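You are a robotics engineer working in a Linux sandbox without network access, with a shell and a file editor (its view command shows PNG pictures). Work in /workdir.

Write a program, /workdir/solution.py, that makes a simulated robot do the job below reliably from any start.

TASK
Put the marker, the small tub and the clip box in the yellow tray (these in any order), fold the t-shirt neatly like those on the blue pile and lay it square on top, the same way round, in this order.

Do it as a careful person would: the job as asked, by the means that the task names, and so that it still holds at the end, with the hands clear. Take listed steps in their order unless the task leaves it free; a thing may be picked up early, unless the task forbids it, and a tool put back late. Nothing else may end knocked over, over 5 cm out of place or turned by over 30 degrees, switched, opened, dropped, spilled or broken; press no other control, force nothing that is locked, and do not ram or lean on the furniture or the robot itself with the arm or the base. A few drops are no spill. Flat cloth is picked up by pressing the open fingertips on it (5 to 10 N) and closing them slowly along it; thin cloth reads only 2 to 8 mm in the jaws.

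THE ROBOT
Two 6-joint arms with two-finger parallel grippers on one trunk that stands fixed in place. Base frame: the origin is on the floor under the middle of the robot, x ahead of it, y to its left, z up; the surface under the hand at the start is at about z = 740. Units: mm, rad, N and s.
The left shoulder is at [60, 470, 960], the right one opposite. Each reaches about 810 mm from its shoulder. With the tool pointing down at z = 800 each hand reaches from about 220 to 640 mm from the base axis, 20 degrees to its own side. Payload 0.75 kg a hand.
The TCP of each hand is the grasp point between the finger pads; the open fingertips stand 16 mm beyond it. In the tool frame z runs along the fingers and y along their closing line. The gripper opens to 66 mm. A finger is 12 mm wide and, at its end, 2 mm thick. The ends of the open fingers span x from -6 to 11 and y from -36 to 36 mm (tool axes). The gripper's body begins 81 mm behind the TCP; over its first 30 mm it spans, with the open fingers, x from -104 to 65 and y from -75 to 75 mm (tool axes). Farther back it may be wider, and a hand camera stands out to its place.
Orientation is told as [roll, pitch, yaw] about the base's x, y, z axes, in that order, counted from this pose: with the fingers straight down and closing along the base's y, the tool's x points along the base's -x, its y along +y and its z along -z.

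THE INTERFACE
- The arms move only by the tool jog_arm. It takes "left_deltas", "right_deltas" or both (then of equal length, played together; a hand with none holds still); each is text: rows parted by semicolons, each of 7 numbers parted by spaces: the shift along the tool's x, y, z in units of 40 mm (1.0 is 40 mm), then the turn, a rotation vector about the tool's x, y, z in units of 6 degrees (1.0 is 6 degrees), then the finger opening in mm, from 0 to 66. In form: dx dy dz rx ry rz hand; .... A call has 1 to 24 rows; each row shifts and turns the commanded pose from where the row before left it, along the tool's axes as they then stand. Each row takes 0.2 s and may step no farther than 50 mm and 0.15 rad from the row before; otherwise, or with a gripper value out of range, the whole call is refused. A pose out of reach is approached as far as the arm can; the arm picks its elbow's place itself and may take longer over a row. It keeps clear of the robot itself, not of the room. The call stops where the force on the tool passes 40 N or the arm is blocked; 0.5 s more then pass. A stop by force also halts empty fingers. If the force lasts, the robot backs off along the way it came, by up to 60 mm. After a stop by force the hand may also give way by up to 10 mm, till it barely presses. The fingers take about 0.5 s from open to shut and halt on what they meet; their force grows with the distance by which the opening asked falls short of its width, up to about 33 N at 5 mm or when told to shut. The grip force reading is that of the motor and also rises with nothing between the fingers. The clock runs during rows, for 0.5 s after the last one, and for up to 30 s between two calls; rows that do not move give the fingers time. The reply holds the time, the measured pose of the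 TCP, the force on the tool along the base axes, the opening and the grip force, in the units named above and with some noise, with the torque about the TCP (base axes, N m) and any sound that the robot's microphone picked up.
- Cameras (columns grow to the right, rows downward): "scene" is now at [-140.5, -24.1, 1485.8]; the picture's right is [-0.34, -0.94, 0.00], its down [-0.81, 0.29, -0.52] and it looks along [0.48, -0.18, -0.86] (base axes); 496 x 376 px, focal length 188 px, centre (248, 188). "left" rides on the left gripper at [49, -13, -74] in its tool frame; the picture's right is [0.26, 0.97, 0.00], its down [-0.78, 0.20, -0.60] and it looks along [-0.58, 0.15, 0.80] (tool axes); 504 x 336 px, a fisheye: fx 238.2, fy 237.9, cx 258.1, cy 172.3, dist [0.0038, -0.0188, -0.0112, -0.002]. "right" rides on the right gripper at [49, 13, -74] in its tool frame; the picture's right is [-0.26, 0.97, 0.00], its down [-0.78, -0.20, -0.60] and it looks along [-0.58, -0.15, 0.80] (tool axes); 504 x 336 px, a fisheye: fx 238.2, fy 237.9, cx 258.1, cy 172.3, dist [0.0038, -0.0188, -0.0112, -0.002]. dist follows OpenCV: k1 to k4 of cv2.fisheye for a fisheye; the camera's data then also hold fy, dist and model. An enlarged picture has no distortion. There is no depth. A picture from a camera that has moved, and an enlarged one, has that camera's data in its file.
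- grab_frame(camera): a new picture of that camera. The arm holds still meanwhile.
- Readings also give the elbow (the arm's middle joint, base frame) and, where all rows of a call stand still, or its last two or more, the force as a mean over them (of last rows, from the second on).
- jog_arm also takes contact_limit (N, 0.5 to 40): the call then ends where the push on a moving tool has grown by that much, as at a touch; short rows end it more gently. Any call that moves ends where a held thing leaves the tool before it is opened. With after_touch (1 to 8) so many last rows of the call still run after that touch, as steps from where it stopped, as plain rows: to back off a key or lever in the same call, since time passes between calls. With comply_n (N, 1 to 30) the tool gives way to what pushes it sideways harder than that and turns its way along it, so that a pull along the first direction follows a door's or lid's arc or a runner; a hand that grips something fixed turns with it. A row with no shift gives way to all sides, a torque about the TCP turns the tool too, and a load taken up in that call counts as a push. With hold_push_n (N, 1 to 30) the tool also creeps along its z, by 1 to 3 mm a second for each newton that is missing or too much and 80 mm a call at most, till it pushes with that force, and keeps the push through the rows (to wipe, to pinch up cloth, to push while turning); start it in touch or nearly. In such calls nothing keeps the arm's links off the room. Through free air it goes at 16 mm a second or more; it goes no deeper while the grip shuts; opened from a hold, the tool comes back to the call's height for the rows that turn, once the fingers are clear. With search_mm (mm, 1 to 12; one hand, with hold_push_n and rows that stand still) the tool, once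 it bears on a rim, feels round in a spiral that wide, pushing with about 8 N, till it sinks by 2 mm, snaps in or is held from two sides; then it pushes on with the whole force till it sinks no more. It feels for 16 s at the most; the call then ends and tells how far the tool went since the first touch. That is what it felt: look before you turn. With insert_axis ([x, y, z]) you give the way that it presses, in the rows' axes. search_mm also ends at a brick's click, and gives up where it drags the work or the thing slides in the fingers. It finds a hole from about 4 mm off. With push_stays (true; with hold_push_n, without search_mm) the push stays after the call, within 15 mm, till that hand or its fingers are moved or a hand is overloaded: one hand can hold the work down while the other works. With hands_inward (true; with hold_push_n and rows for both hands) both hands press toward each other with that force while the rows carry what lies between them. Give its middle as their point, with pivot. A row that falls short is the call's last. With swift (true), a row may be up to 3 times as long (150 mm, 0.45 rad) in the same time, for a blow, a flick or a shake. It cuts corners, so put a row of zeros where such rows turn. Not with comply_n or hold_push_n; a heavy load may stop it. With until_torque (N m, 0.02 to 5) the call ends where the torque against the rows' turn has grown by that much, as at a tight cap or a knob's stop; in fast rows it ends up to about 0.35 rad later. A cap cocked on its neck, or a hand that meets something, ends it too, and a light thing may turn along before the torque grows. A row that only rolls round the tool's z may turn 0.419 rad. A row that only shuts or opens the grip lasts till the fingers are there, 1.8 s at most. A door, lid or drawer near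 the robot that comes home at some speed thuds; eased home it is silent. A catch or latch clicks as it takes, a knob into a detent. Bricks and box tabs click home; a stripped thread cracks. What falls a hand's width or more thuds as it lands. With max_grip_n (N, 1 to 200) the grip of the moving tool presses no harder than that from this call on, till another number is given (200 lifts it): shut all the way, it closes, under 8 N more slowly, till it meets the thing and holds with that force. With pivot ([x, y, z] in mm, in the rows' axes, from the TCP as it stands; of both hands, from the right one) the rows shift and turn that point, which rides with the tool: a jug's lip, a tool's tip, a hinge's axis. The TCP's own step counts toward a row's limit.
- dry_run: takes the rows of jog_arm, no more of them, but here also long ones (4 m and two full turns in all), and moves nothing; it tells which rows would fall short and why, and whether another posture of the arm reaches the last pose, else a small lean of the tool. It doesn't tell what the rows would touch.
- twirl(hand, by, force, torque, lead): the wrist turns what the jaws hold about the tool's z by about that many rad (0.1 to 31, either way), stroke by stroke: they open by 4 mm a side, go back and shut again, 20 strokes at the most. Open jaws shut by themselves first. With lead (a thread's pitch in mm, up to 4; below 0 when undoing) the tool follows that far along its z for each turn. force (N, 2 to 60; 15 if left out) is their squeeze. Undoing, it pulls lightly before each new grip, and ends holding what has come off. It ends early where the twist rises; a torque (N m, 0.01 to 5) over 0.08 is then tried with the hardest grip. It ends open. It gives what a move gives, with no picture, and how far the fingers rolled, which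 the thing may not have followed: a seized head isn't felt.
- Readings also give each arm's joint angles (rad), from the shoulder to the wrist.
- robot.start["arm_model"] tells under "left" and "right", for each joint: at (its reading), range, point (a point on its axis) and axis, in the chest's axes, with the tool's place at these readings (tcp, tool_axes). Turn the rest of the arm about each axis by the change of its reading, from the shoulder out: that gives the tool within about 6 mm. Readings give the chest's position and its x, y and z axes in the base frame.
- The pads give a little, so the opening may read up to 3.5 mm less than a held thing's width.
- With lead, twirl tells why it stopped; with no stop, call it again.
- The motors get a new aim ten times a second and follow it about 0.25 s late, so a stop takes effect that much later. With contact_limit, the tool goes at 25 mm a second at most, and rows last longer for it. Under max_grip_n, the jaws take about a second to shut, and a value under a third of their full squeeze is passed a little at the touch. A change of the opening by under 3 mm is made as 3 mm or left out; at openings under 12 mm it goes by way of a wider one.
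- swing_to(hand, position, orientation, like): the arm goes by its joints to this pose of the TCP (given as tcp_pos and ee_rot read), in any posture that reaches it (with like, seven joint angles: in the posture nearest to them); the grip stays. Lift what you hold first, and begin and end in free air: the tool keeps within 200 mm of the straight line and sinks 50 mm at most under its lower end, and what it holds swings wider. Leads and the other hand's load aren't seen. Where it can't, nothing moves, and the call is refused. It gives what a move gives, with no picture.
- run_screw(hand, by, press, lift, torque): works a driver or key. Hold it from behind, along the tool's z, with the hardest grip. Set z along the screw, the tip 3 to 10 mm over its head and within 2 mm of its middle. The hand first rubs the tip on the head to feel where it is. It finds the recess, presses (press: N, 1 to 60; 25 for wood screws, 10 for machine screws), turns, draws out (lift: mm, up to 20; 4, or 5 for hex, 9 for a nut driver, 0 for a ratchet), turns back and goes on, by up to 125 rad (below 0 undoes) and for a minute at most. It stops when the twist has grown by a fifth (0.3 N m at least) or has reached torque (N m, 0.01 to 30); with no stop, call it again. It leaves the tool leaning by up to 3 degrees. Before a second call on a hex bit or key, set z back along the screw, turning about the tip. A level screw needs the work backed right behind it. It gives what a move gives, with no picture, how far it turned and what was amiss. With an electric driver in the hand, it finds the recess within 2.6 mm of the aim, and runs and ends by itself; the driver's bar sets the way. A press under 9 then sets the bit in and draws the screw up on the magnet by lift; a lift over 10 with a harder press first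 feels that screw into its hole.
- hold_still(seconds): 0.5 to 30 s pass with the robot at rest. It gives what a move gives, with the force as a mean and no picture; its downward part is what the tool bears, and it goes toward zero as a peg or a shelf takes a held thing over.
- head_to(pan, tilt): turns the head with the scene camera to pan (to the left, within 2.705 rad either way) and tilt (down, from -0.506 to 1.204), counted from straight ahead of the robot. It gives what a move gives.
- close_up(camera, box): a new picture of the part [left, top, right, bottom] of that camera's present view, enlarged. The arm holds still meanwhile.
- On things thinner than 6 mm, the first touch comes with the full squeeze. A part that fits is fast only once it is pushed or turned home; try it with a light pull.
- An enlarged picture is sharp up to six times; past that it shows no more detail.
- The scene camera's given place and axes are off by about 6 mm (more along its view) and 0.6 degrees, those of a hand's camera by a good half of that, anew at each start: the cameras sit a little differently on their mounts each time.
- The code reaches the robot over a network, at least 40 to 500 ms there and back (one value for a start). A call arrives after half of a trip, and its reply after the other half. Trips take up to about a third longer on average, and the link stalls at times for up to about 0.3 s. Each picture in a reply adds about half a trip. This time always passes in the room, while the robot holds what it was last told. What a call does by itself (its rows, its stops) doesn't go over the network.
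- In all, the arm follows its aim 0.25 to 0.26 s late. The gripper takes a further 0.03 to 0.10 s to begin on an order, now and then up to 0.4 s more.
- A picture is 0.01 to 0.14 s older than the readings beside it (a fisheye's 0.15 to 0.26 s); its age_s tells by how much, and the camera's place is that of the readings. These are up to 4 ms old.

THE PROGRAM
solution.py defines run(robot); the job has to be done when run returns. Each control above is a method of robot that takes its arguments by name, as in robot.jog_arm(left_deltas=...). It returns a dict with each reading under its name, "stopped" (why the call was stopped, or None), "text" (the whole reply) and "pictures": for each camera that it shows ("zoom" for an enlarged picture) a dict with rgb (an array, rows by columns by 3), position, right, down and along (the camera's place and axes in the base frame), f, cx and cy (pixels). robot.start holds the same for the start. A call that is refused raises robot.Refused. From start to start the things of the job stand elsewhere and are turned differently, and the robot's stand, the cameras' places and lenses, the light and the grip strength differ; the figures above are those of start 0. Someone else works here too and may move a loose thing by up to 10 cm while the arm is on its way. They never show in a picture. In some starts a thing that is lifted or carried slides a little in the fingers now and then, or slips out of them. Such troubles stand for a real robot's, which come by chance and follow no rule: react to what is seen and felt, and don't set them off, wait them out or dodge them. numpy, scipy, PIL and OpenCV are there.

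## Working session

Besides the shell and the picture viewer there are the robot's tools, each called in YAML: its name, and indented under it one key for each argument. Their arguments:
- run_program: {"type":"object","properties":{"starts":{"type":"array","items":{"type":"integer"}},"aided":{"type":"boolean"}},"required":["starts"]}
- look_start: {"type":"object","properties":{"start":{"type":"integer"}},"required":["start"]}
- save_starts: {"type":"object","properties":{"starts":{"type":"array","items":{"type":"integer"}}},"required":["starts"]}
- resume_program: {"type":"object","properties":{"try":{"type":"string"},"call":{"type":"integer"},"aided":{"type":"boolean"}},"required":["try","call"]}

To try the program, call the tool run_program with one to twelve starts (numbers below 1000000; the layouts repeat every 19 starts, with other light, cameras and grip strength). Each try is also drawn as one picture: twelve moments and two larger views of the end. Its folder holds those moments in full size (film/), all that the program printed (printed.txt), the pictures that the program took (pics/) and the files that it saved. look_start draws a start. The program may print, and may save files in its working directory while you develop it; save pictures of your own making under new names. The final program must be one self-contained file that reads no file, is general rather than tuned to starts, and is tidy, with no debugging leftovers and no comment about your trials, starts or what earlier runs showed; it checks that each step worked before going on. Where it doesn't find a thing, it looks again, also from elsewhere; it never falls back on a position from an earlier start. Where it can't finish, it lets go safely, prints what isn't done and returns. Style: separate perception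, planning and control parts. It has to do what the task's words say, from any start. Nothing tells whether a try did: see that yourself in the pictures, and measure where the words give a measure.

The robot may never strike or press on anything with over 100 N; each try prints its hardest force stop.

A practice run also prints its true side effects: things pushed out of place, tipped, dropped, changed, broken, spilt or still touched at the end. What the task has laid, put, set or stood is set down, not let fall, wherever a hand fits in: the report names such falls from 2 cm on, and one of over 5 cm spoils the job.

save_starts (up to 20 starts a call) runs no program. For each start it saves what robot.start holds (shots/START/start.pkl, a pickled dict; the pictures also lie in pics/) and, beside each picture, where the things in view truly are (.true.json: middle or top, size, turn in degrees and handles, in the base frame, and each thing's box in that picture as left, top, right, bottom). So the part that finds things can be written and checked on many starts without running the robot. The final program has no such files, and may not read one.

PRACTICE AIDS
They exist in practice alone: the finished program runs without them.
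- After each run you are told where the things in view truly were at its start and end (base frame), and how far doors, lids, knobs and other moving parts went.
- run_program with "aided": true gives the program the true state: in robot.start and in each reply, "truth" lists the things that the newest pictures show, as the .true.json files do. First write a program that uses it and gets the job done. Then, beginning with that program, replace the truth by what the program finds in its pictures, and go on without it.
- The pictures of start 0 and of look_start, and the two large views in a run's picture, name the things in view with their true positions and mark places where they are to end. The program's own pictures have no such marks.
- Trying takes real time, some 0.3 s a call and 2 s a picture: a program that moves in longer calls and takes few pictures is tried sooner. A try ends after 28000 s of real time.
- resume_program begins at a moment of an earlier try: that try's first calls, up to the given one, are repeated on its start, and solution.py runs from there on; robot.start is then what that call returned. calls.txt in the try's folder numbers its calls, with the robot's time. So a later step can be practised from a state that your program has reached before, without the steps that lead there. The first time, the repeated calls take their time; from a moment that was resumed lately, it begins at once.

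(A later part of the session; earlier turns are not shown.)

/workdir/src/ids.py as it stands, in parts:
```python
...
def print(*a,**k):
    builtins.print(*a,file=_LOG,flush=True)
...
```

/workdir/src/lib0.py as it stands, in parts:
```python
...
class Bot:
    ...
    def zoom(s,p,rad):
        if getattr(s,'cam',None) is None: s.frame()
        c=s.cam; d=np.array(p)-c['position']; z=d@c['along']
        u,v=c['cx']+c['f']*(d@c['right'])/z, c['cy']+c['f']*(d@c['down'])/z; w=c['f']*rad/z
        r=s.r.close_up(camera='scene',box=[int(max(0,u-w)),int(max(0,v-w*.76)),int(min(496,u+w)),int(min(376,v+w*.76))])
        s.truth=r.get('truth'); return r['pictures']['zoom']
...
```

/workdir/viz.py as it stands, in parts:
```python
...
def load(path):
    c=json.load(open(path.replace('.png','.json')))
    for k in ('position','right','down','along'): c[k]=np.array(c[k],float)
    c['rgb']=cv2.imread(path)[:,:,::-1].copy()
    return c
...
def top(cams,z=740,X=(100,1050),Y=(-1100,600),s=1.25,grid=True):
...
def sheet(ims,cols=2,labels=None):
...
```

View /workdir/tmp/a.png

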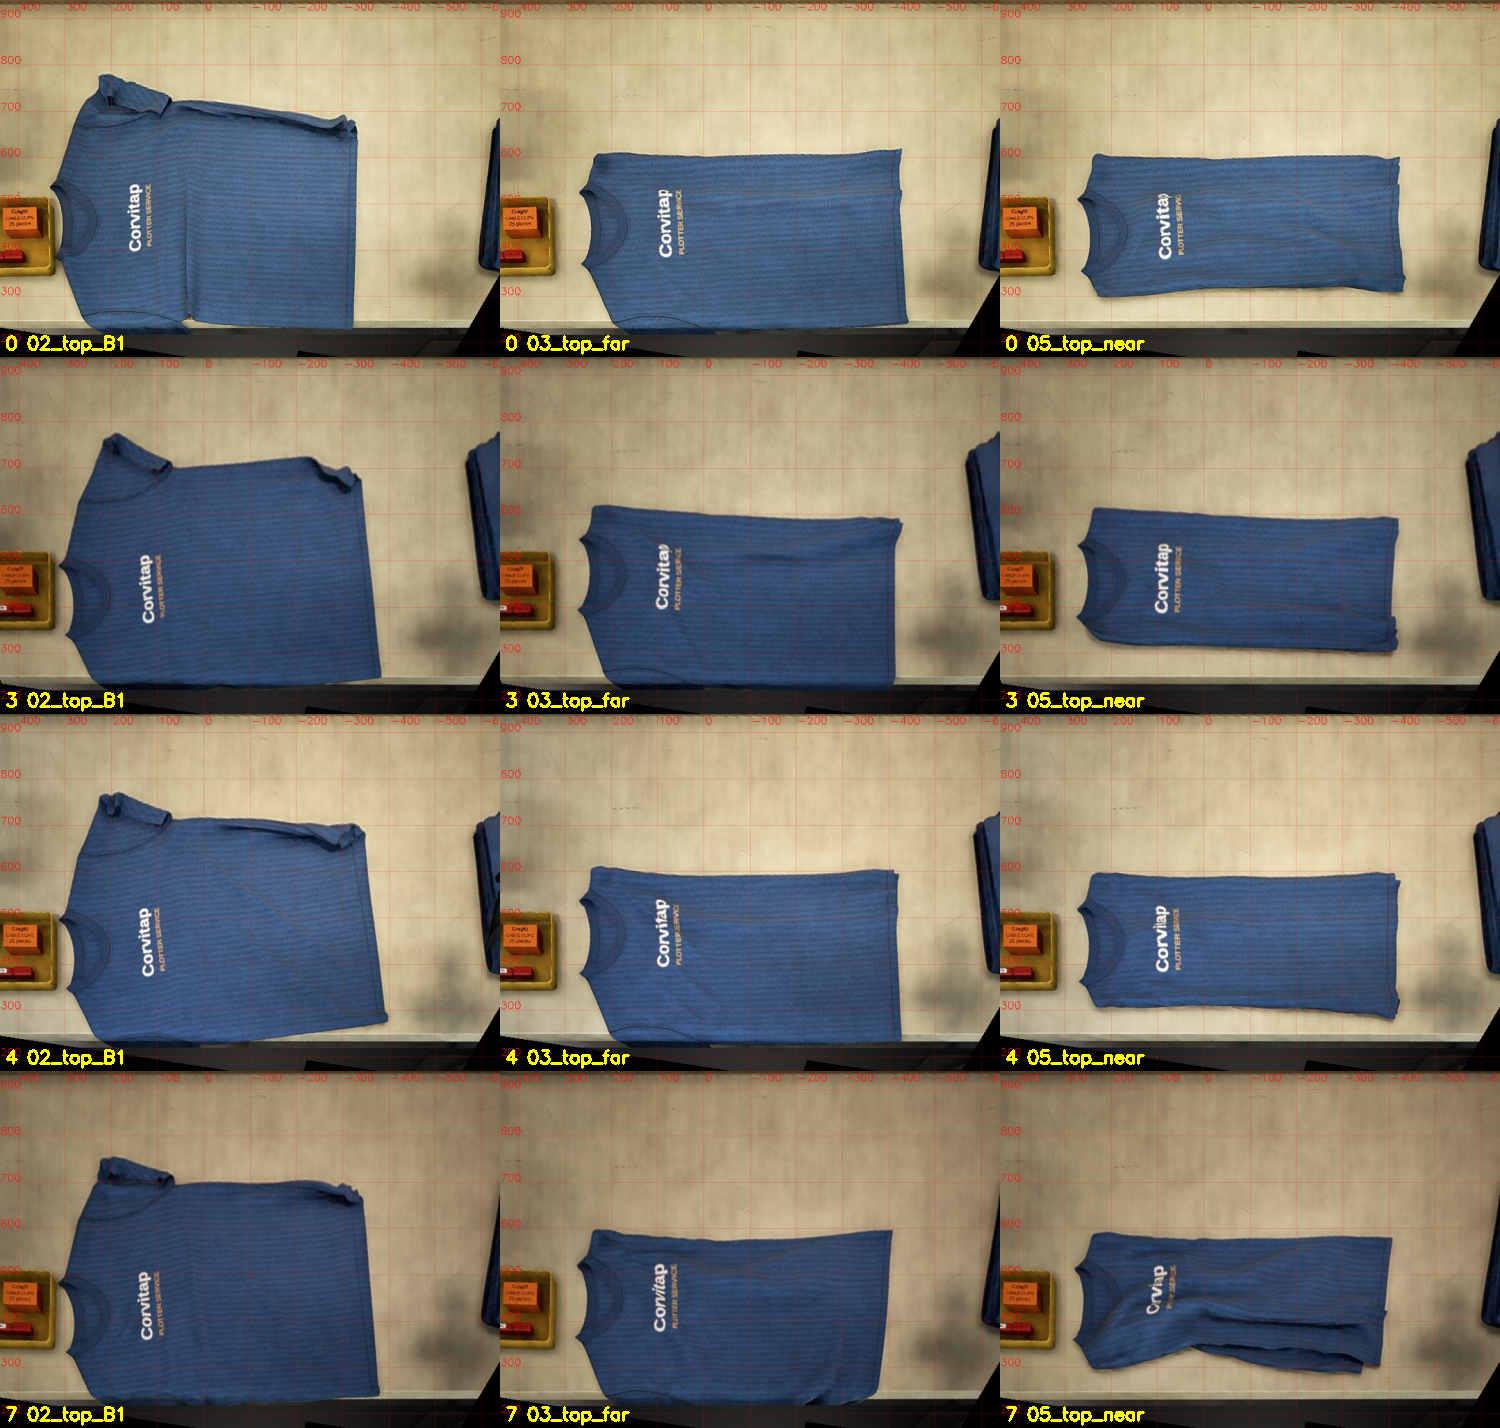

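```bash
cd /workdir && python3 -c "
from viz import *
ims=[cv2.imread(f) for f in sorted(glob.glob('runs/003_start0/pics/*zoom.png'))]
print([i.shape for i in ims])
c=[load(f) for f in sorted(glob.glob('runs/003_start0/pics/*zoom.png'))]
t=top([c[3]],779,X=(250,800),Y=(-1000,-500),s=.7)
cv2.imwrite('tmp/a.png',sheet([cv2.resize(ims[3],None,fx=1.4,fy=1.4),t],2))
"; cat runs/013_start0/log.txt | cut -c1-260 | tail -42; grep -l -i folded shots/*/pics/*.true.json | head
```

```text
[(376, 496, 3), (376, 496, 3), (376, 496, 3), (376, 496, 3), (504, 504, 3)]
  #111 t=159.2 r=392 n=2 {} L[614. 266. 741.] e[0. 0. 0.] a[-0. -1. -0.] F[ 1.  0. 12.] w3.2 R[ 600. -302.  742.] e[0. 0. 0.] a[ 1. -1.  0.] F[ 1.  2. 12.] w3.8 
PINCH [(3.2, 32.5), (3.8, 13.3)]
  #113 t=166.4 r=434 n=29 {} L[580. 212. 750.] e[-10.  -1.  -5.] a[ 1.  0. -0.] F[-9.  4.  2.] w3.2 R[ 582. -394.  750.] e[-8. -1. -5.] a[0. 0. 0.] F[-8.  0.  3.] w3.6 
  #114 t=167.8 r=442 n=2 {} L[582. 213. 750.] e[-8.  0. -5.] a[ 1.  0. -0.] F[-6.  3.  0.] w40.3 R[ 584. -393.  747.] e[-6. -1. -8.] a[0. 0. 0.] F[-5. -0.  1.] w39.7 
  #115 t=169.1 r=449 n=3 {'swift': True} L[581. 217. 856.] e[ -9.   4. -29.] a[ 1.  2. -1.] F[10. -4. -0.] w40.3 R[ 581. -396.  856.] e[ -9.  -4. -29.] a[-0.  2. -0.] F[-0.  0. -3.] w39.7 
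  #116 t=170.9 r=451 n=4 {'swift': True} L[331. 485. 960.] e[ -9.   5. -20.] a[-0.  1. -1.] F[ 5. -0. -0.] w40.3 R[ 341. -483.  968.] e[  1.  -3. -12.] a[ 0.  1. -0.] F[ 5. -1.  0.] w39.7 
## far call 118 t 170.9 {'centre': [423.0, -61.0, 737.0], 'corners': [[245.0, 196.0, 738.0], [241.0, -438.0, 738.0], [602.0, -414.0, 753.0], [586.0, 230.0, 749.0]], 'top_z': 770.0, 'own_corners': [[243.0, -436.0, 751.0], [500.0, -412.0, 745.0], [410.0, 140.0, 
FIND [446.3 264.7] 91.0 0.95
FIND [444.  256.2] 92.0 0.94
  #119 t=173.3 r=453 n=4 {'swift': True} L[298. 211. 862.] e[-6. 13. -8.] a[ 1. -0.  1.] F[-4.  3.  1.] w56.2 R[ 323. -407.  868.] e[-1. -4. -2.] a[ 0. -0.  1.] F[ 1. -0.  1.] w55.7 
  #120 t=174.7 r=454 n=3 {} L[302. 199. 760.] e[-2.  1. -5.] a[-0. -1. -0.] F[ 0. -0.  1.] w56.2 R[ 323. -405.  762.] e[-1. -2. -3.] a[ 0. -0. -0.] F[2. 0. 1.] w55.7 
  #121 t=175.7 r=455 n=1 {} L[299. 202. 759.] e[-5.  4. -6.] a[ 1.  0. -0.] F[-2.  2. -0.] w56.2 R[ 320. -405.  761.] e[-4. -1. -4.] a[-0.  0. -0.] F[-1.  0.  0.] w55.7 
  #122 t=176.8 r=456 n=1 {} L[304. 198. 764.] e[ 0. -1. -1.] a[0. 0. 0.] F[-3.  2. -0.] w56.2 R[ 321. -404.  763.] e[-3. -0. -2.] a[-0.  1. -0.] F[-0.  1. -1.] w55.7 
  #123 t=178.0 r=458 n=2 {} L[307. 196. 744.] e[ 2. -3.  6.] a[-0. -0.  0.] F[-1.  3.  6.] w56.2 R[ 323. -403.  744.] e[-1. -0.  6.] a[ 0.  0. -0.] F[-8. -3. 17.] w55.7 
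  #124 t=179.5 r=467 n=4 {'hold_push_n': 10} L[307. 195. 743.] e[ 3. -3.  5.] a[-0. -0. -0.] F[-4.  4. 15.] w56.4 R[ 324. -403.  744.] e[-0.  0.  6.] a[-0.  0.  0.] F[-5. -2.  9.] w55.7 
  #125 t=182.2 r=487 n=2 {'hold_push_n': 10} L[309. 193. 743.] e[ 1. -1.  0.] a[-1. -1.  0.] F[-2.  2. 13.] w4.0 R[ 327. -402.  744.] e[4. 1. 0.] a[-0. -1. -0.] F[-3. -2. 12.] w5.5 
PINCH [(4.0, 32.4), (5.5, 20.8)]
  #126 t=184.8 r=506 n=9 {} L[510. 212. 977.] e[-9.  7. -3.] a[0. 0. 0.] F[-7.  3. -2.] w4.0 R[ 537. -392.  972.] e[-2.  4. -8.] a[ 0.  1. -0.] F[-6.  0. -3.] w5.3 
## lift call 127 t 184.8 {'centre': [528.0, -52.0, 835.0], 'corners': [[533.0, 271.0, 944.0], [497.0, -408.0, 745.0], [593.0, -413.0, 742.0], [618.0, 234.0, 749.0]], 'top_z': 997.0, 'own_corners': [[520.0, -421.0, 921.0], [497.0, -408.0, 745.0], [410.0, 140.0,
  #128 t=188.1 r=527 n=11 {} L[309. 200. 755.] e[ 0.  2. -0.] a[-1. -0. -0.] F[ 2. -1.  3.] w4.0 R[ 331. -402.  755.] e[ 2.  1. -0.] a[ 0. -0.  0.] F[ 2. -0.  2.] w5.3 
  #129 t=189.4 r=536 n=2 {} L[308. 200. 753.] e[-2.  3. -2.] a[-0. -0.  0.] F[ 0. -0.  2.] w39.9 R[ 329. -402.  753.] e[ 0.  1. -2.] a[ 0. -0.  0.] F[2. 1. 2.] w40.5 
  #130 t=190.9 r=541 n=3 {'swift': True} L[301. 207. 868.] e[ -8.  10. -17.] a[1. 2. 0.] F[ 1. -1. -4.] w39.9 R[ 322. -403.  874.] e[ -7.  -1. -11.] a[-0.  2.  0.] F[-1.  0. -4.] w40.5 
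  #131 t=192.4 r=542 n=4 {'swift': True} L[329. 483. 957.] e[-11.   3. -23.] a[-1.  2. -1.] F[ 0.  1. -2.] w39.9 R[ 339. -478.  967.] e[ -1.   2. -13.] a[ 0.  2. -1.] F[ 1. -0. -3.] w40.5 
## near call 133 t 192.4 {'centre': [451.0, -57.0, 746.0], 'corners': [[294.0, 225.0, 754.0], [306.0, -425.0, 750.0], [593.0, -412.0, 742.0], [591.0, 233.0, 758.0]], 'top_z': 764.0, 'own_corners': [[370.0, -428.0, 742.0], [497.0, -407.0, 744.0], [408.0, 139.0,
FIND [430.3 266.8] 92.4 1.0
FIND [454.7 260.5] 90.4 0.88
  #134 t=195.9 r=545 n=7 {'swift': True} L[ 323. -101.  876.] e[-5.  9.  6.] a[1. 1. 0.] F[-4.  9. -0.] w55.9 R[ 560. -103.  865.] e[-4. -3. -5.] a[-1.  1.  0.] F[-8. -6. -0.] w56.4 
  #135 t=198.2 r=548 n=8 {} L[ 327. -104.  770.] e[-1.  6.  5.] a[1. 0. 0.] F[-2.  6.  2.] w55.9 R[ 559. -102.  760.] e[-5. -2. -5.] a[-1.  1.  0.] F[-4. -4.  2.] w56.4 
  #136 t=199.2 r=552 n=1 {} L[ 328. -109.  764.] e[-0.  1. -1.] a[ 0. -0.  0.] F[-3. 11.  2.] w55.9 R[565. -99. 763.] e[ 1.  1. -2.] a[-0.  0.  0.] F[-9. -8.  0.] w56.4 
  #137 t=200.3 r=559 n=2 {} L[ 332. -115.  752.] e[ 4. -5. 14.] a[-1. -0.  0.] F[ 0. -1.  7.] w56.0 R[568. -97. 747.] e[4. 3. 9.] a[ 1. -1.  0.] F[-2. -2.  7.] w56.2 
  #138 t=201.9 r=571 n=4 {'hold_push_n': 10} L[ 333. -116.  751.] e[ 4. -6. 13.] a[-1. -1. -0.] F[-4.  8. 12.] w56.0 R[568. -97. 746.] e[4. 3. 8.] a[ 1. -1.  0.] F[-9. -7. 13.] w56.2 
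  #139 t=204.3 r=591 n=2 {'hold_push_n': 10} L[ 337. -119.  751.] e[ 5. -3. -0.] a[-2. -1. -0.] F[-3. 10. 14.] w5.5 R[571. -94. 746.] e[3. 2. 0.] a[ 1. -1.  0.] F[-2. -0. 11.] w6.7 
  #140 t=205.4 r=602 n=2 {} L[ 337. -119.  751.] e[ 0. -0.  0.] a[-2. -1. -0.] F[-3. 10. 14.] w5.5 R[572. -94. 746.] e[ 0. -0. -0.] a[ 1. -1.  0.] F[-1. -0. 13.] w6.7 
PINCH [(5.5, 23.2), (6.7, 19.5)]
  #147 t=244.1 r=880 n=164 {} L[ 607.  258. 1130.] e[-13.   8. -20.] a[-1.  1. -0.] F[-8.  1. -3.] w4.8 R[ 620.   12. 1133.] e[ -0.   2. -17.] a[-1.  0.  0.] F[-5. -4. -2.] w6.1 
## hang call 148 t 244.1 {'centre': [623.0, 133.0, 984.0], 'corners': [[586.0, 289.0, 819.0], [579.0, -29.0, 852.0], [674.0, -4.0, 878.0], [660.0, 322.0, 868.0]], 'top_z': 1155.0, 'own_corners': [[609.0, 298.0, 817.0], [620.0, 16.0, 838.0], [621.0, 79.0, 881.0
  #149 t=249.2 r=920 n=20 {} L[271. 245. 749.] e[  9.  -5. -11.] a[-3. -2.  0.] F[ 7.  2. 22.] w4.0 R[266.   4. 751.] e[ 4. -6. -9.] a[ 0. -1. -0.] F[6. 6. 7.] w5.1 
  #150 t=250.5 r=931 n=2 {} L[264. 245. 747.] e[  2.  -5. -13.] a[-3. -1. -0.] F[-2. -1. 31.] w49.0 R[259.   6. 750.] e[ -3.  -4. -10.] a[ 0. -1.  0.] F[1. 3. 2.] w50.4 
  #151 t=252.0 r=944 n=3 {'swift': True} L[251. 261. 854.] e[-11.  11. -36.] a[ 0.  1. -0.] F[-1. -1. -4.] w49.8 R[258.   3. 860.] e[ -4.  -7. -30.] a[-2.  0. -0.] F[ 0. -1. -2.] w50.4 
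  #152 t=253.7 r=945 n=5 {'swift': True} L[328. 484. 946.] e[-12.   4. -34.] a[-1.  0. -1.] F[-3. -0. -2.] w49.8 R[ 341. -476.  962.] e[  1.   4. -18.] a[ 1.  1. -0.] F[ 1. -1. -3.] w50.4 
## packet call 154 t 253.7 {'centre': [414.0, 128.0, 753.0], 'corners': [[250.0, -12.0, 760.0], [550.0, -73.0, 747.0], [536.0, 346.0, 770.0], [274.0, 268.0, 760.0]], 'top_z': 786.0, 'own_corners': [[530.0, 315.0, 742.0], [545.0, -5.0, 749.0], [511.0, 78.0, 745
## packet call 155 t 253.7 {'centre': [414.0, 128.0, 753.0], 'corners': [[250.0, -12.0, 760.0], [550.0, -73.0, 747.0], [536.0, 346.0, 770.0], [274.0, 268.0, 760.0]], 'top_z': 786.0, 'own_corners': [[530.0, 315.0, 742.0], [545.0, -5.0, 749.0], [511.0, 78.0, 745
```

View /workdir/tmp/a.png

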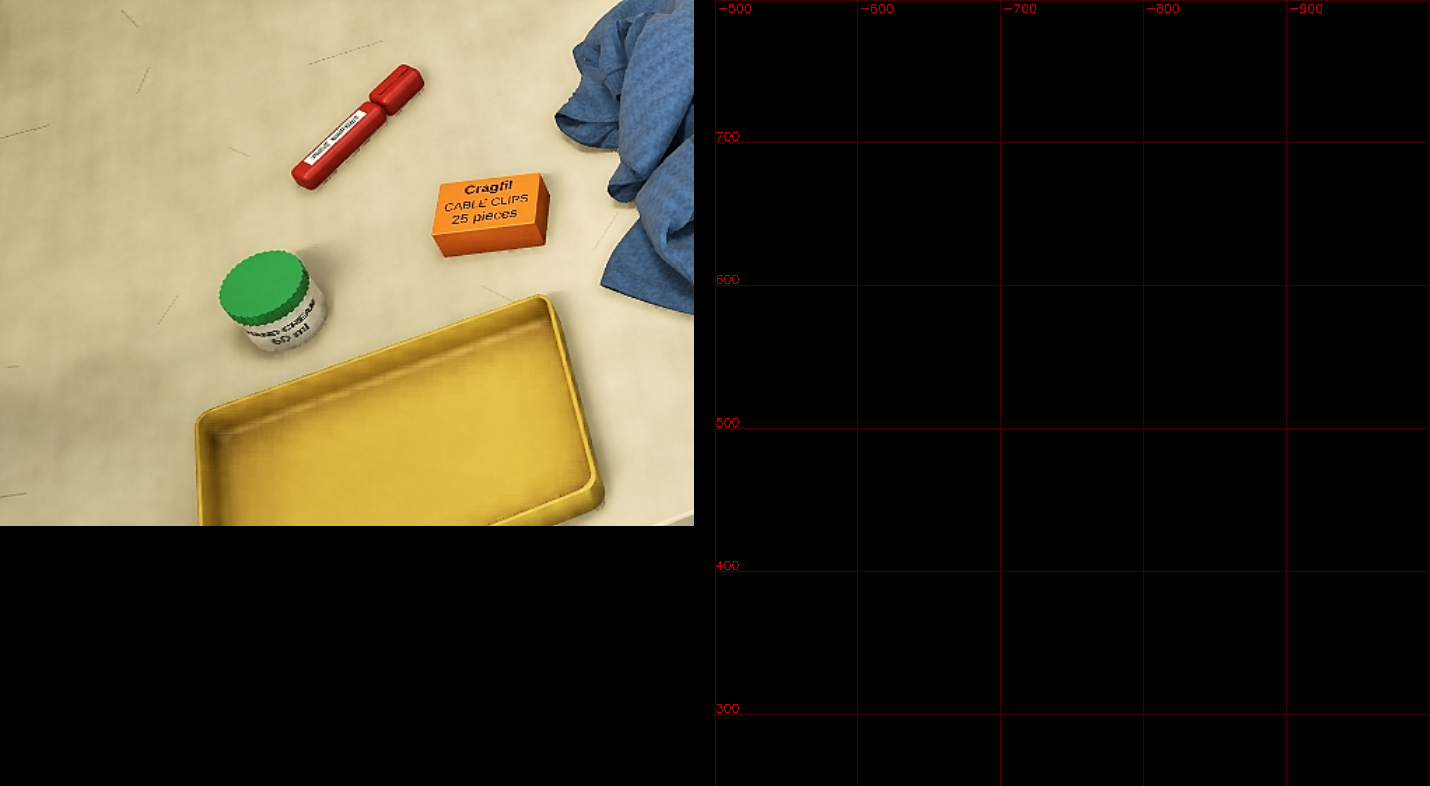

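```bash
cd /workdir && ls runs/013_start0/pics | head -12; python3 -c "
from viz import *
ims=[]
for s in (0,3,6):
    f=sorted(glob.glob(f'runs/013_start{s}/pics/*zoom.png'))[3]; c=load(f)
    ims+=[c['rgb'][:,:,::-1],top([c],779,X=(330,840),Y=(-1000,-480),s=1.05)]
cv2.imwrite('tmp/a.png',sheet(ims[0::2]+ims[1::2],3))
"
```

```text
000_left.json
000_left.png
000_right.json
000_right.png
000_scene.json
000_scene.png
005_scene.json
005_scene.png
006_zoom.json
006_zoom.png
007_zoom.json
007_zoom.png
```

View /workdir/tmp/a.png

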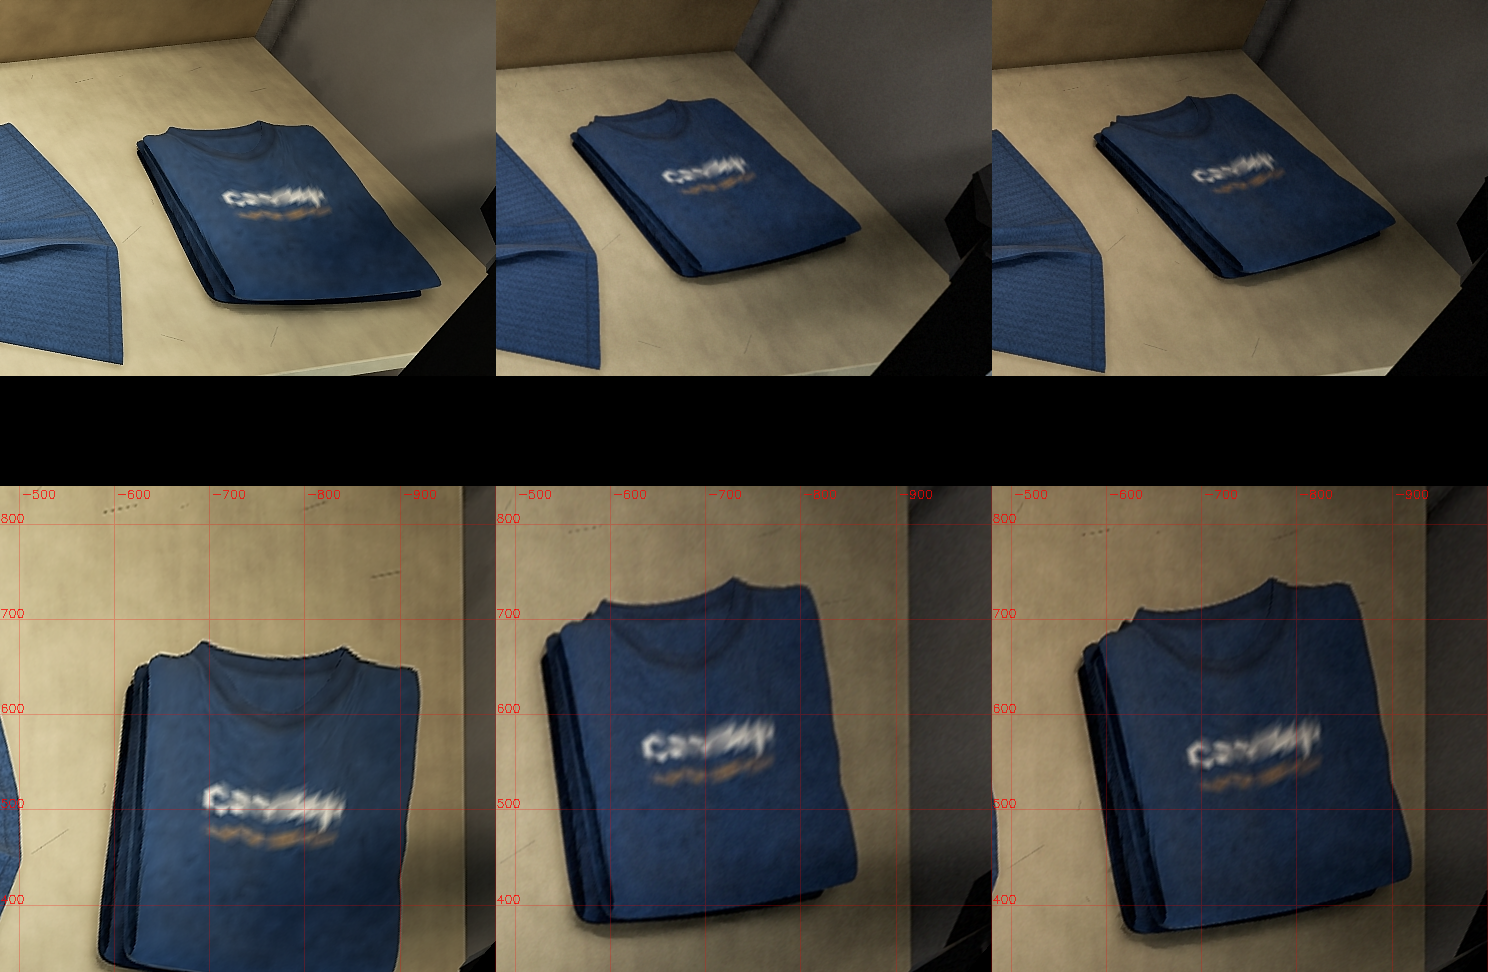

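```bash
cd /workdir && python3 ms.py 013 hang,_packet 3 tmp/a.png 0,3,4
```

```text
(no output)
```

View /workdir/tmp/a.png

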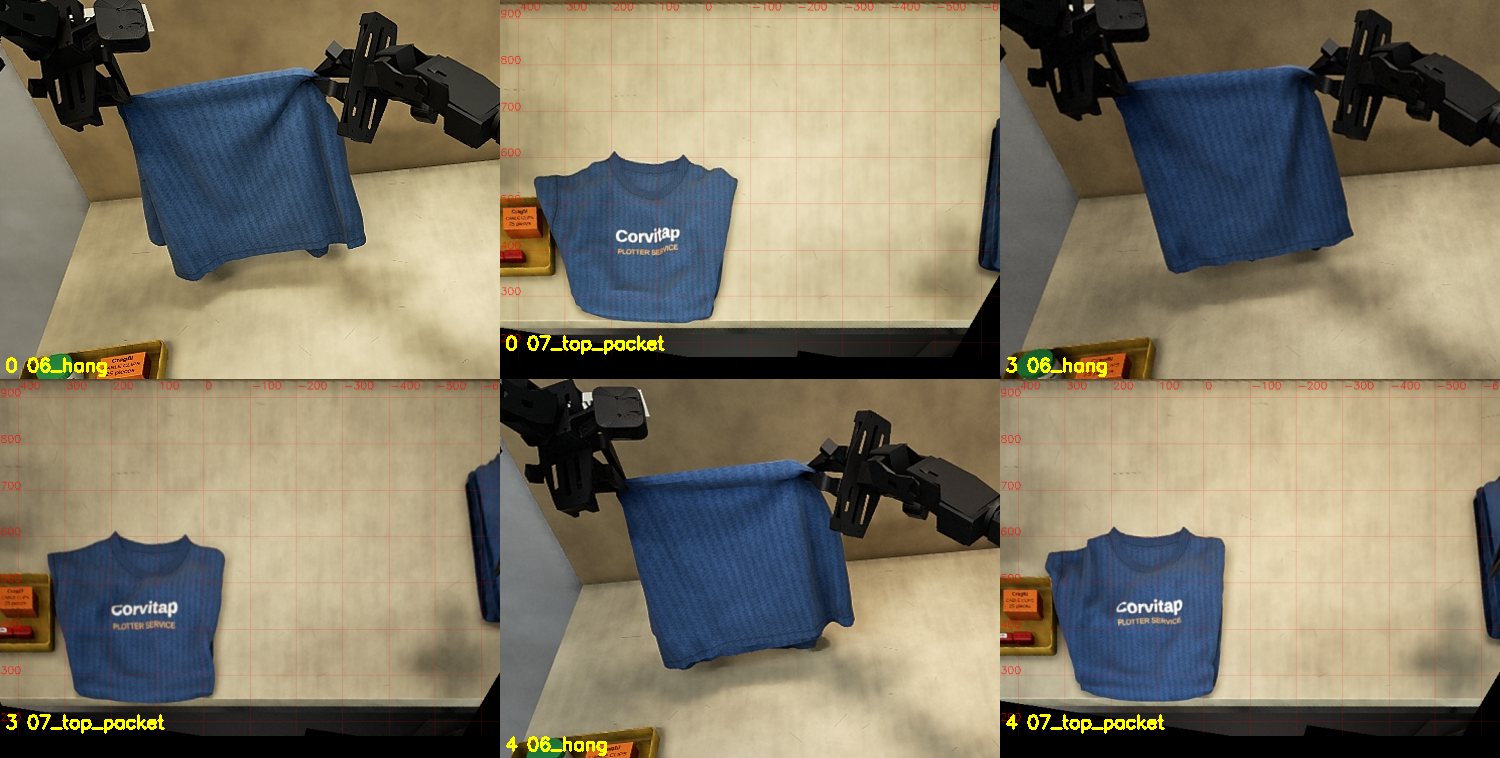

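```bash
cd /workdir && ls src; grep -l -i "pile\|folded" runs/*/printed.txt runs/*/log.txt runs/*/solution.py 2>/dev/null | head -30; grep -h -i "pile\|folded" runs/006_start0/solution.py runs/005_start0/solution.py runs/004_start0/solution.py | cut -c1-220 | head -20; grep -h -i "folded" runs/00[3-7]_start0/printed.txt runs/00[3-9]_start0/log.txt 2>/dev/null | cut -c1-500 | head
```

```text
e1.py
e2.py
e3.py
e4.py
e5.py
ids.py
lib0.py
st1.py
runs/003_start0/printed.txt
runs/005_start0/printed.txt
runs/005_start5/printed.txt
runs/005_start8/printed.txt
runs/005_start0/solution.py
runs/005_start5/solution.py
runs/005_start8/solution.py
runs/009_start0/solution.py
runs/009_start2/solution.py
runs/009_start3/solution.py
runs/009_start4/solution.py
runs/009_start6/solution.py
runs/009_start7/solution.py
runs/010_start0/solution.py
runs/010_start2/solution.py
runs/010_start3/solution.py
runs/010_start4/solution.py
runs/010_start6/solution.py
runs/010_start7/solution.py
runs/011_start0/solution.py
runs/011_start2/solution.py
runs/011_start3/solution.py
runs/011_start4/solution.py
runs/011_start6/solution.py
runs/011_start7/solution.py
runs/011_start8/solution.py
runs/011_start9/solution.py
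runs/012_start0/solution.py
runs/012_start2/solution.py
runs/012_start3/solution.py
    P=[t for t in b.truth if t['name'].startswith('folded')]; print(P)
    b.go(right=[(c,R,66)]); b.go(right=[(c+V(0,0,-40),R)],step=5,kw=dict(contact_limit=5)); b.log('pile top',['right']); b.frame('right')
    print([t for t in b.truth if t['name'].startswith('folded')])
    print([t for t in b.truth if t['name'].startswith('folded')])
[{'name': 'marker', 'centre': [644.0, 165.0, 750.0], 'size': [120.0, 20.0, 20.0], 'yaw': -50.0, 'tilt': 0, 'foot_top_z': [740.0, 760.0]}, {'name': 'yellow tray', 'top': [347.0, 167.0, 744.0], 'size': [210.0, 140.0], 'yaw': -89.0}, {'name': 'small tub', 'centre': [491.0, 227.0, 763.0], 'size': [52.0, 52.0, 47.0], 'yaw': -79.0, 'tilt': 0, 'foot_top_z': [740.0, 787.0]}, {'name': 'clip box', 'centre': [515.0, 84.0, 754.0], 'size': [70.0, 45.0, 28.0], 'yaw': -105.0, 'tilt': 0, 'foot_top_z': [740.0, 7
{'stopped': None, 'text': 'right hand would fall short: row 1 (row 1: joint 5 at its end (1 is at the shoulder); short by 373.0 mm and 0.0 rad; no clear posture reaches the last pose from here)', 'right hand would fall short': 'row 1 (row 1: joint 5 at its end (1 is at the shoulder); short by 373.0 mm and 0.0 rad; no clear posture reaches the last pose from here)', 'truth': [{'name': 'marker', 'centre': [644.0, 165.0, 750.0], 'size': [120.0, 20.0, 20.0], 'yaw': -50.0, 'tilt': 0, 'foot_top_z': [7
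[{'name': 'folded blue t-shirt', 'centre': [508.0, -749.0, 769.0], 'size': [286.0, 372.0, 20.0], 'yaw': -95.0, 'tilt': 0, 'foot_top_z': [760.0, 779.0]}, {'name': 'folded blue t-shirt', 'centre': [525.0, -752.0, 749.0], 'size': [286.0, 372.0, 20.0], 'yaw': -97.0, 'tilt': 0, 'foot_top_z': [736.0, 762.0]}]
[{'name': 'folded blue t-shirt', 'centre': [484.0, -747.0, 769.0], 'size': [286.0, 372.0, 20.0], 'yaw': -93.0, 'tilt': 0, 'foot_top_z': [760.0, 779.0]}, {'name': 'folded blue t-shirt', 'centre': [502.0, -748.0, 749.0], 'size': [286.0, 372.0, 20.0], 'yaw': -96.0, 'tilt': 0, 'foot_top_z': [736.0, 762.0]}]
[{'name': 'folded blue t-shirt', 'centre': [525.0, -739.0, 769.0], 'size': [286.0, 372.0, 20.0], 'yaw': -90.0, 'tilt': 0, 'foot_top_z': [760.0, 779.0]}, {'name': 'folded blue t-shirt', 'centre': [533.0, -740.0, 749.0], 'size': [286.0, 372.0, 20.0], 'yaw': -94.0, 'tilt': 0, 'foot_top_z': [736.0, 762.0]}]
```

```bash
cd /workdir && sed -n '/def run/,$p' runs/005_start0/solution.py | cut -c1-250; cut -c1-330 runs/005_start0/printed.txt | head -30; grep -h "##" runs/013_start0/log.txt | sed -n '4,5p' | cut -c1-600
```

```text
def run(robot):
    b=Bot(robot); b.truth=robot.start['truth']
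    T={n:thing(b,n) for n in ('clip box','marker','small tub','yellow tray')}
    b.swing('right',V(170,-750,1100),tool(-60))
    b.head(-0.15,0.85); b.frame(); b.zoom((500,180,750),250); b.zoom((550,-730,780),280)
    tr=np.array(T['yellow tray']['centre']); ty=np.radians(T['yellow tray']['yaw']+90)
    for name,slot,z,op in (('small tub',(25,60),772,66),('clip box',(25,-45),761,66),('marker',(-38,0),758,45)):
        t=T[name]; p=np.array(t['centre']); p[2]=z
        yaw={'small tub':azim('left',p),'clip box':wrap(t['yaw']+45,180)-45,'marker':wrap(t['yaw']+45,180)-45}[name]
        R=lean('left',p,yaw)
        b.go(left=[(p-R[:,2]*40+V(0,0,110),R,op)]); b.frame('left')
        q=p+V(0,0,55)
        b.go(left=[(q,R)]); settle(b,left=q); b.frame('left'); b.log(name+' above',['left'])
        b.go(left=[(b.cmd['left'][0]+p-q,R)],step=12); settle(b,left=p); b.frame('left'); b.log(name+' at',['left'])
        b.grip(['left'],0,4,max_grip_n=15); b.log('grip',['left']); b.frame('left')
        b.go(left=[(p+V(0,0,90),R)]); b.frame('left'); b.log('lift',['left']); print(thing(b,name))
        g=tr+Rz(ty)@V(*slot,0); g[2]=z+4
        Q=R if name=='small tub' else Rz(ty+np.radians(-90-yaw))@R
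        b.go(left=[(g+V(0,0,80),Q)]); settle(b,left=g+V(0,0,80)); b.frame('left')
        b.go(left=[(b.cmd['left'][0]+V(0,0,-65),Q)]); 
        b.go(left=[(b.cmd['left'][0]+V(0,0,-30),Q)],step=5,kw=dict(contact_limit=4)); b.log('down',['left'])
        b.grip(['left'],min(66,b.last['left_gripper_width']+14),3)
        b.go(left=[(b.cmd['left'][0]+V(0,0,100),Q)]); b.frame('left'); print(thing(b,name))
    # tray: pinch the left rim
    p=tr+Rz(ty)@V(0,108,0); p[2]=768; R=tool(np.degrees(ty))
    b.go(left=[(p+V(0,0,60),R,30)]); settle(b,left=p+V(0,0,60)); b.frame('left')
    b.go(left=[(b.cmd['left'][0]+V(0,0,-60),R)],step=15); settle(b,left=p); b.frame('left')
    b.grip(['left'],0,4,max_grip_n=200); b.log('rim',['left'])
    q=p.copy(); q[1]=515; q[0]=380
    b.go(left=[(q,R)],step=20); b.log('tray moved',['left']); b.grip(['left'],30,3)
    b.go(left=[(q+V(0,0,120),R)]); b.frame('left');
    b.swing('left',V(170,750,1100),tool(60))
    b.zoom((500,300,750),300); print(b.truth)
    b.swing('right',V(450,-720,1050),tool(0,-15)); b.frame('right')
    P=[t for t in b.truth if t['name'].startswith('folded')]; print(P)
    c=np.array(max(P,key=lambda t:t['centre'][2])['centre']); c[2]=810
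    R=lean('right',c,azim('right',c))
    b.go(right=[(c,R,66)]); b.go(right=[(c+V(0,0,-40),R)],step=5,kw=dict(contact_limit=5)); b.log('pile top',['right']); b.frame('right')
    b.grip(['right'],66,4,hold_push_n=8); b.log('press',['right'])
    b.go(right=[(b.cmd['right'][0]+V(-30,0,0),R)],step=5,kw=dict(hold_push_n=8)); b.log('dragged',['right']); b.frame('right')
    b.go(right=[(b.cmd['right'][0]+V(0,0,150),R)]); b.frame('right')
    print([t for t in b.truth if t['name'].startswith('folded')])
    q=c+V(-240,0,0); q[2]=762; R=tool(0)
    b.go(right=[(q+V(0,0,120),R),(q,R)]); settle(b,right=q); b.log('before push',['right'])
    b.go(right=[(b.cmd['right'][0]+V(70,0,0),R)],step=8); b.log('pushed',['right']); b.frame('right')
    b.go(right=[(b.cmd['right'][0]+V(-20,0,200),R)]); b.frame('right')
    print([t for t in b.truth if t['name'].startswith('folded')])
   lean left [491. 227. 772.] -29 (0, 0, np.float64(494.9282776322242))
[small tub above] t=10.4 real=7 stop=None []
     left [492.0, 226.5, 826.5] cmd [-2.6  4.  -5.7] drot [0.4 0.7 0.1] F [1.7, -0.2, 2.5] w 65.9 0.1
[small tub at] t=12.5 real=8 stop=None []
     left [491.8, 226.6, 773.1] cmd [-2.4  3.9 -7.3] drot [0.4 0.7 0.1] F [0.8, 0.0, 1.5] w 65.9 0.0
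[grip] t=15.1 real=9 stop=None []
     left [490.5, 227.9, 769.5] cmd [-1.1  2.6 -3.7] drot [0.3 0.3 0.3] F [-2.1, 0.2, 6.1] w 49.4 16.2
[lift] t=16.8 real=12 stop=None []
     left [485.9, 230.0, 842.2] cmd [ 5.1 -3.  19.8] drot [-0.9 -2.1 -0.1] F [-0.4, 0.6, -3.1] w 49.4 16.0
{'name': 'small tub', 'centre': [487.0, 230.0, 837.0], 'size': [52.0, 52.0, 47.0], 'yaw': -78.0, 'tilt': 2, 'foot_top_z': [812.0, 861.0]}
[down] t=23.9 real=17 stop=None []
     left [377.0, 220.8, 779.4] cmd [-3.7  1.9 -6.3] drot [ 0.5  0.6 -0.2] F [1.9, 0.1, 1.5] w 49.0 15.2
{'name': 'small tub', 'centre': [380.0, 220.0, 767.0], 'size': [52.0, 52.0, 47.0], 'yaw': -80.0, 'tilt': 0, 'foot_top_z': [744.0, 791.0]}
   lean left [515.  84. 761.] -105 (6, 0, np.float64(588.0413355435195))
[clip box above] t=33.9 real=23 stop=None []
     left [517.8, 81.8, 833.4] cmd [-0.9 -0.9  4.9] drot [-0.6 -0.3 -0.1] F [-7.5, 5.0, -0.6] w 65.9 0.1
[clip box at] t=37.0 real=25 stop=None []
     left [514.8, 84.1, 759.6] cmd [-2.9  1.3 -5.8] drot [-0.1  0.3 -0.1] F [5.1, -4.6, 11.9] w 65.9 0.1
[grip] t=40.5 real=27 stop=None []
     left [510.9, 84.6, 759.2] cmd [ 1.   0.8 -5.4] drot [-0.3 -0.3  0. ] F [0.5, -0.3, 11.6] w 44.3 12.5
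[lift] t=42.1 real=30 stop=None []
     left [510.7, 89.0, 823.6] cmd [ 4.3 -5.  27.4] drot [-1.5 -1.8  0.2] F [0.5, -0.3, -3.8] w 43.7 15.3
{'name': 'clip box', 'centre': [512.0, 89.0, 815.0], 'size': [70.0, 45.0, 28.0], 'yaw': -105.0, 'tilt': 2, 'foot_top_z': [800.0, 831.0]}
[down] t=48.4 real=36 stop=None []
     left [374.3, 120.2, 770.4] cmd [-4.   1.5 -6.9] drot [0.2 0.7 0. ] F [0.8, 0.3, 1.2] w 43.7 15.5
{'name': 'clip box', 'centre': [374.0, 119.0, 758.0], 'size': [70.0, 45.0, 28.0], 'yaw': -90.0, 'tilt': 0, 'foot_top_z': [744.0, 772.0]}
   lean left [644. 165. 758.] -50 (24, 0, np.float64(584.7942824296714))
[marker above] t=57.0 real=42 stop=None []
     left [645.5, 164.2, 814.1] cmd [-2.4 -1.  -3.1] drot [-0.1 -0.2 -0.2] F [-6.6, 2.6, 1.0] w 43.9 0.1
[marker at] t=60.9 real=45 stop=None []
## lift call 127 t 184.8 {'centre': [528.0, -52.0, 835.0], 'corners': [[533.0, 271.0, 944.0], [497.0, -408.0, 745.0], [593.0, -413.0, 742.0], [618.0, 234.0, 749.0]], 'top_z': 997.0, 'own_corners': [[520.0, -421.0, 921.0], [497.0, -408.0, 745.0], [410.0, 140.0, 741.0], [492.0, 133.0, 785.0]], 'lies_open': 0.26, 'neck': [546.0, 252.0, 865.0]}
## near call 133 t 192.4 {'centre': [451.0, -57.0, 746.0], 'corners': [[294.0, 225.0, 754.0], [306.0, -425.0, 750.0], [593.0, -412.0, 742.0], [591.0, 233.0, 758.0]], 'top_z': 764.0, 'own_corners': [[370.0, -428.0, 742.0], [497.0, -407.0, 744.0], [408.0, 139.0, 741.0], [495.0, 123.0, 747.0]], 'lies_open': 0.55, 'neck': [435.0, 246.0, 742.0]}
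```

```bash
cd /workdir && python3 -c "
from viz import *
ims=[]
for s in range(19):
    c=load(f'shots/{s}/pics/000_scene.png')
    ims.append(top([c],750,X=(200,950),Y=(-1050,-300),s=2.5))
cv2.imwrite('tmp/a.png',sheet(ims,5,list(range(19))))
"
```

```text
(no output)
```

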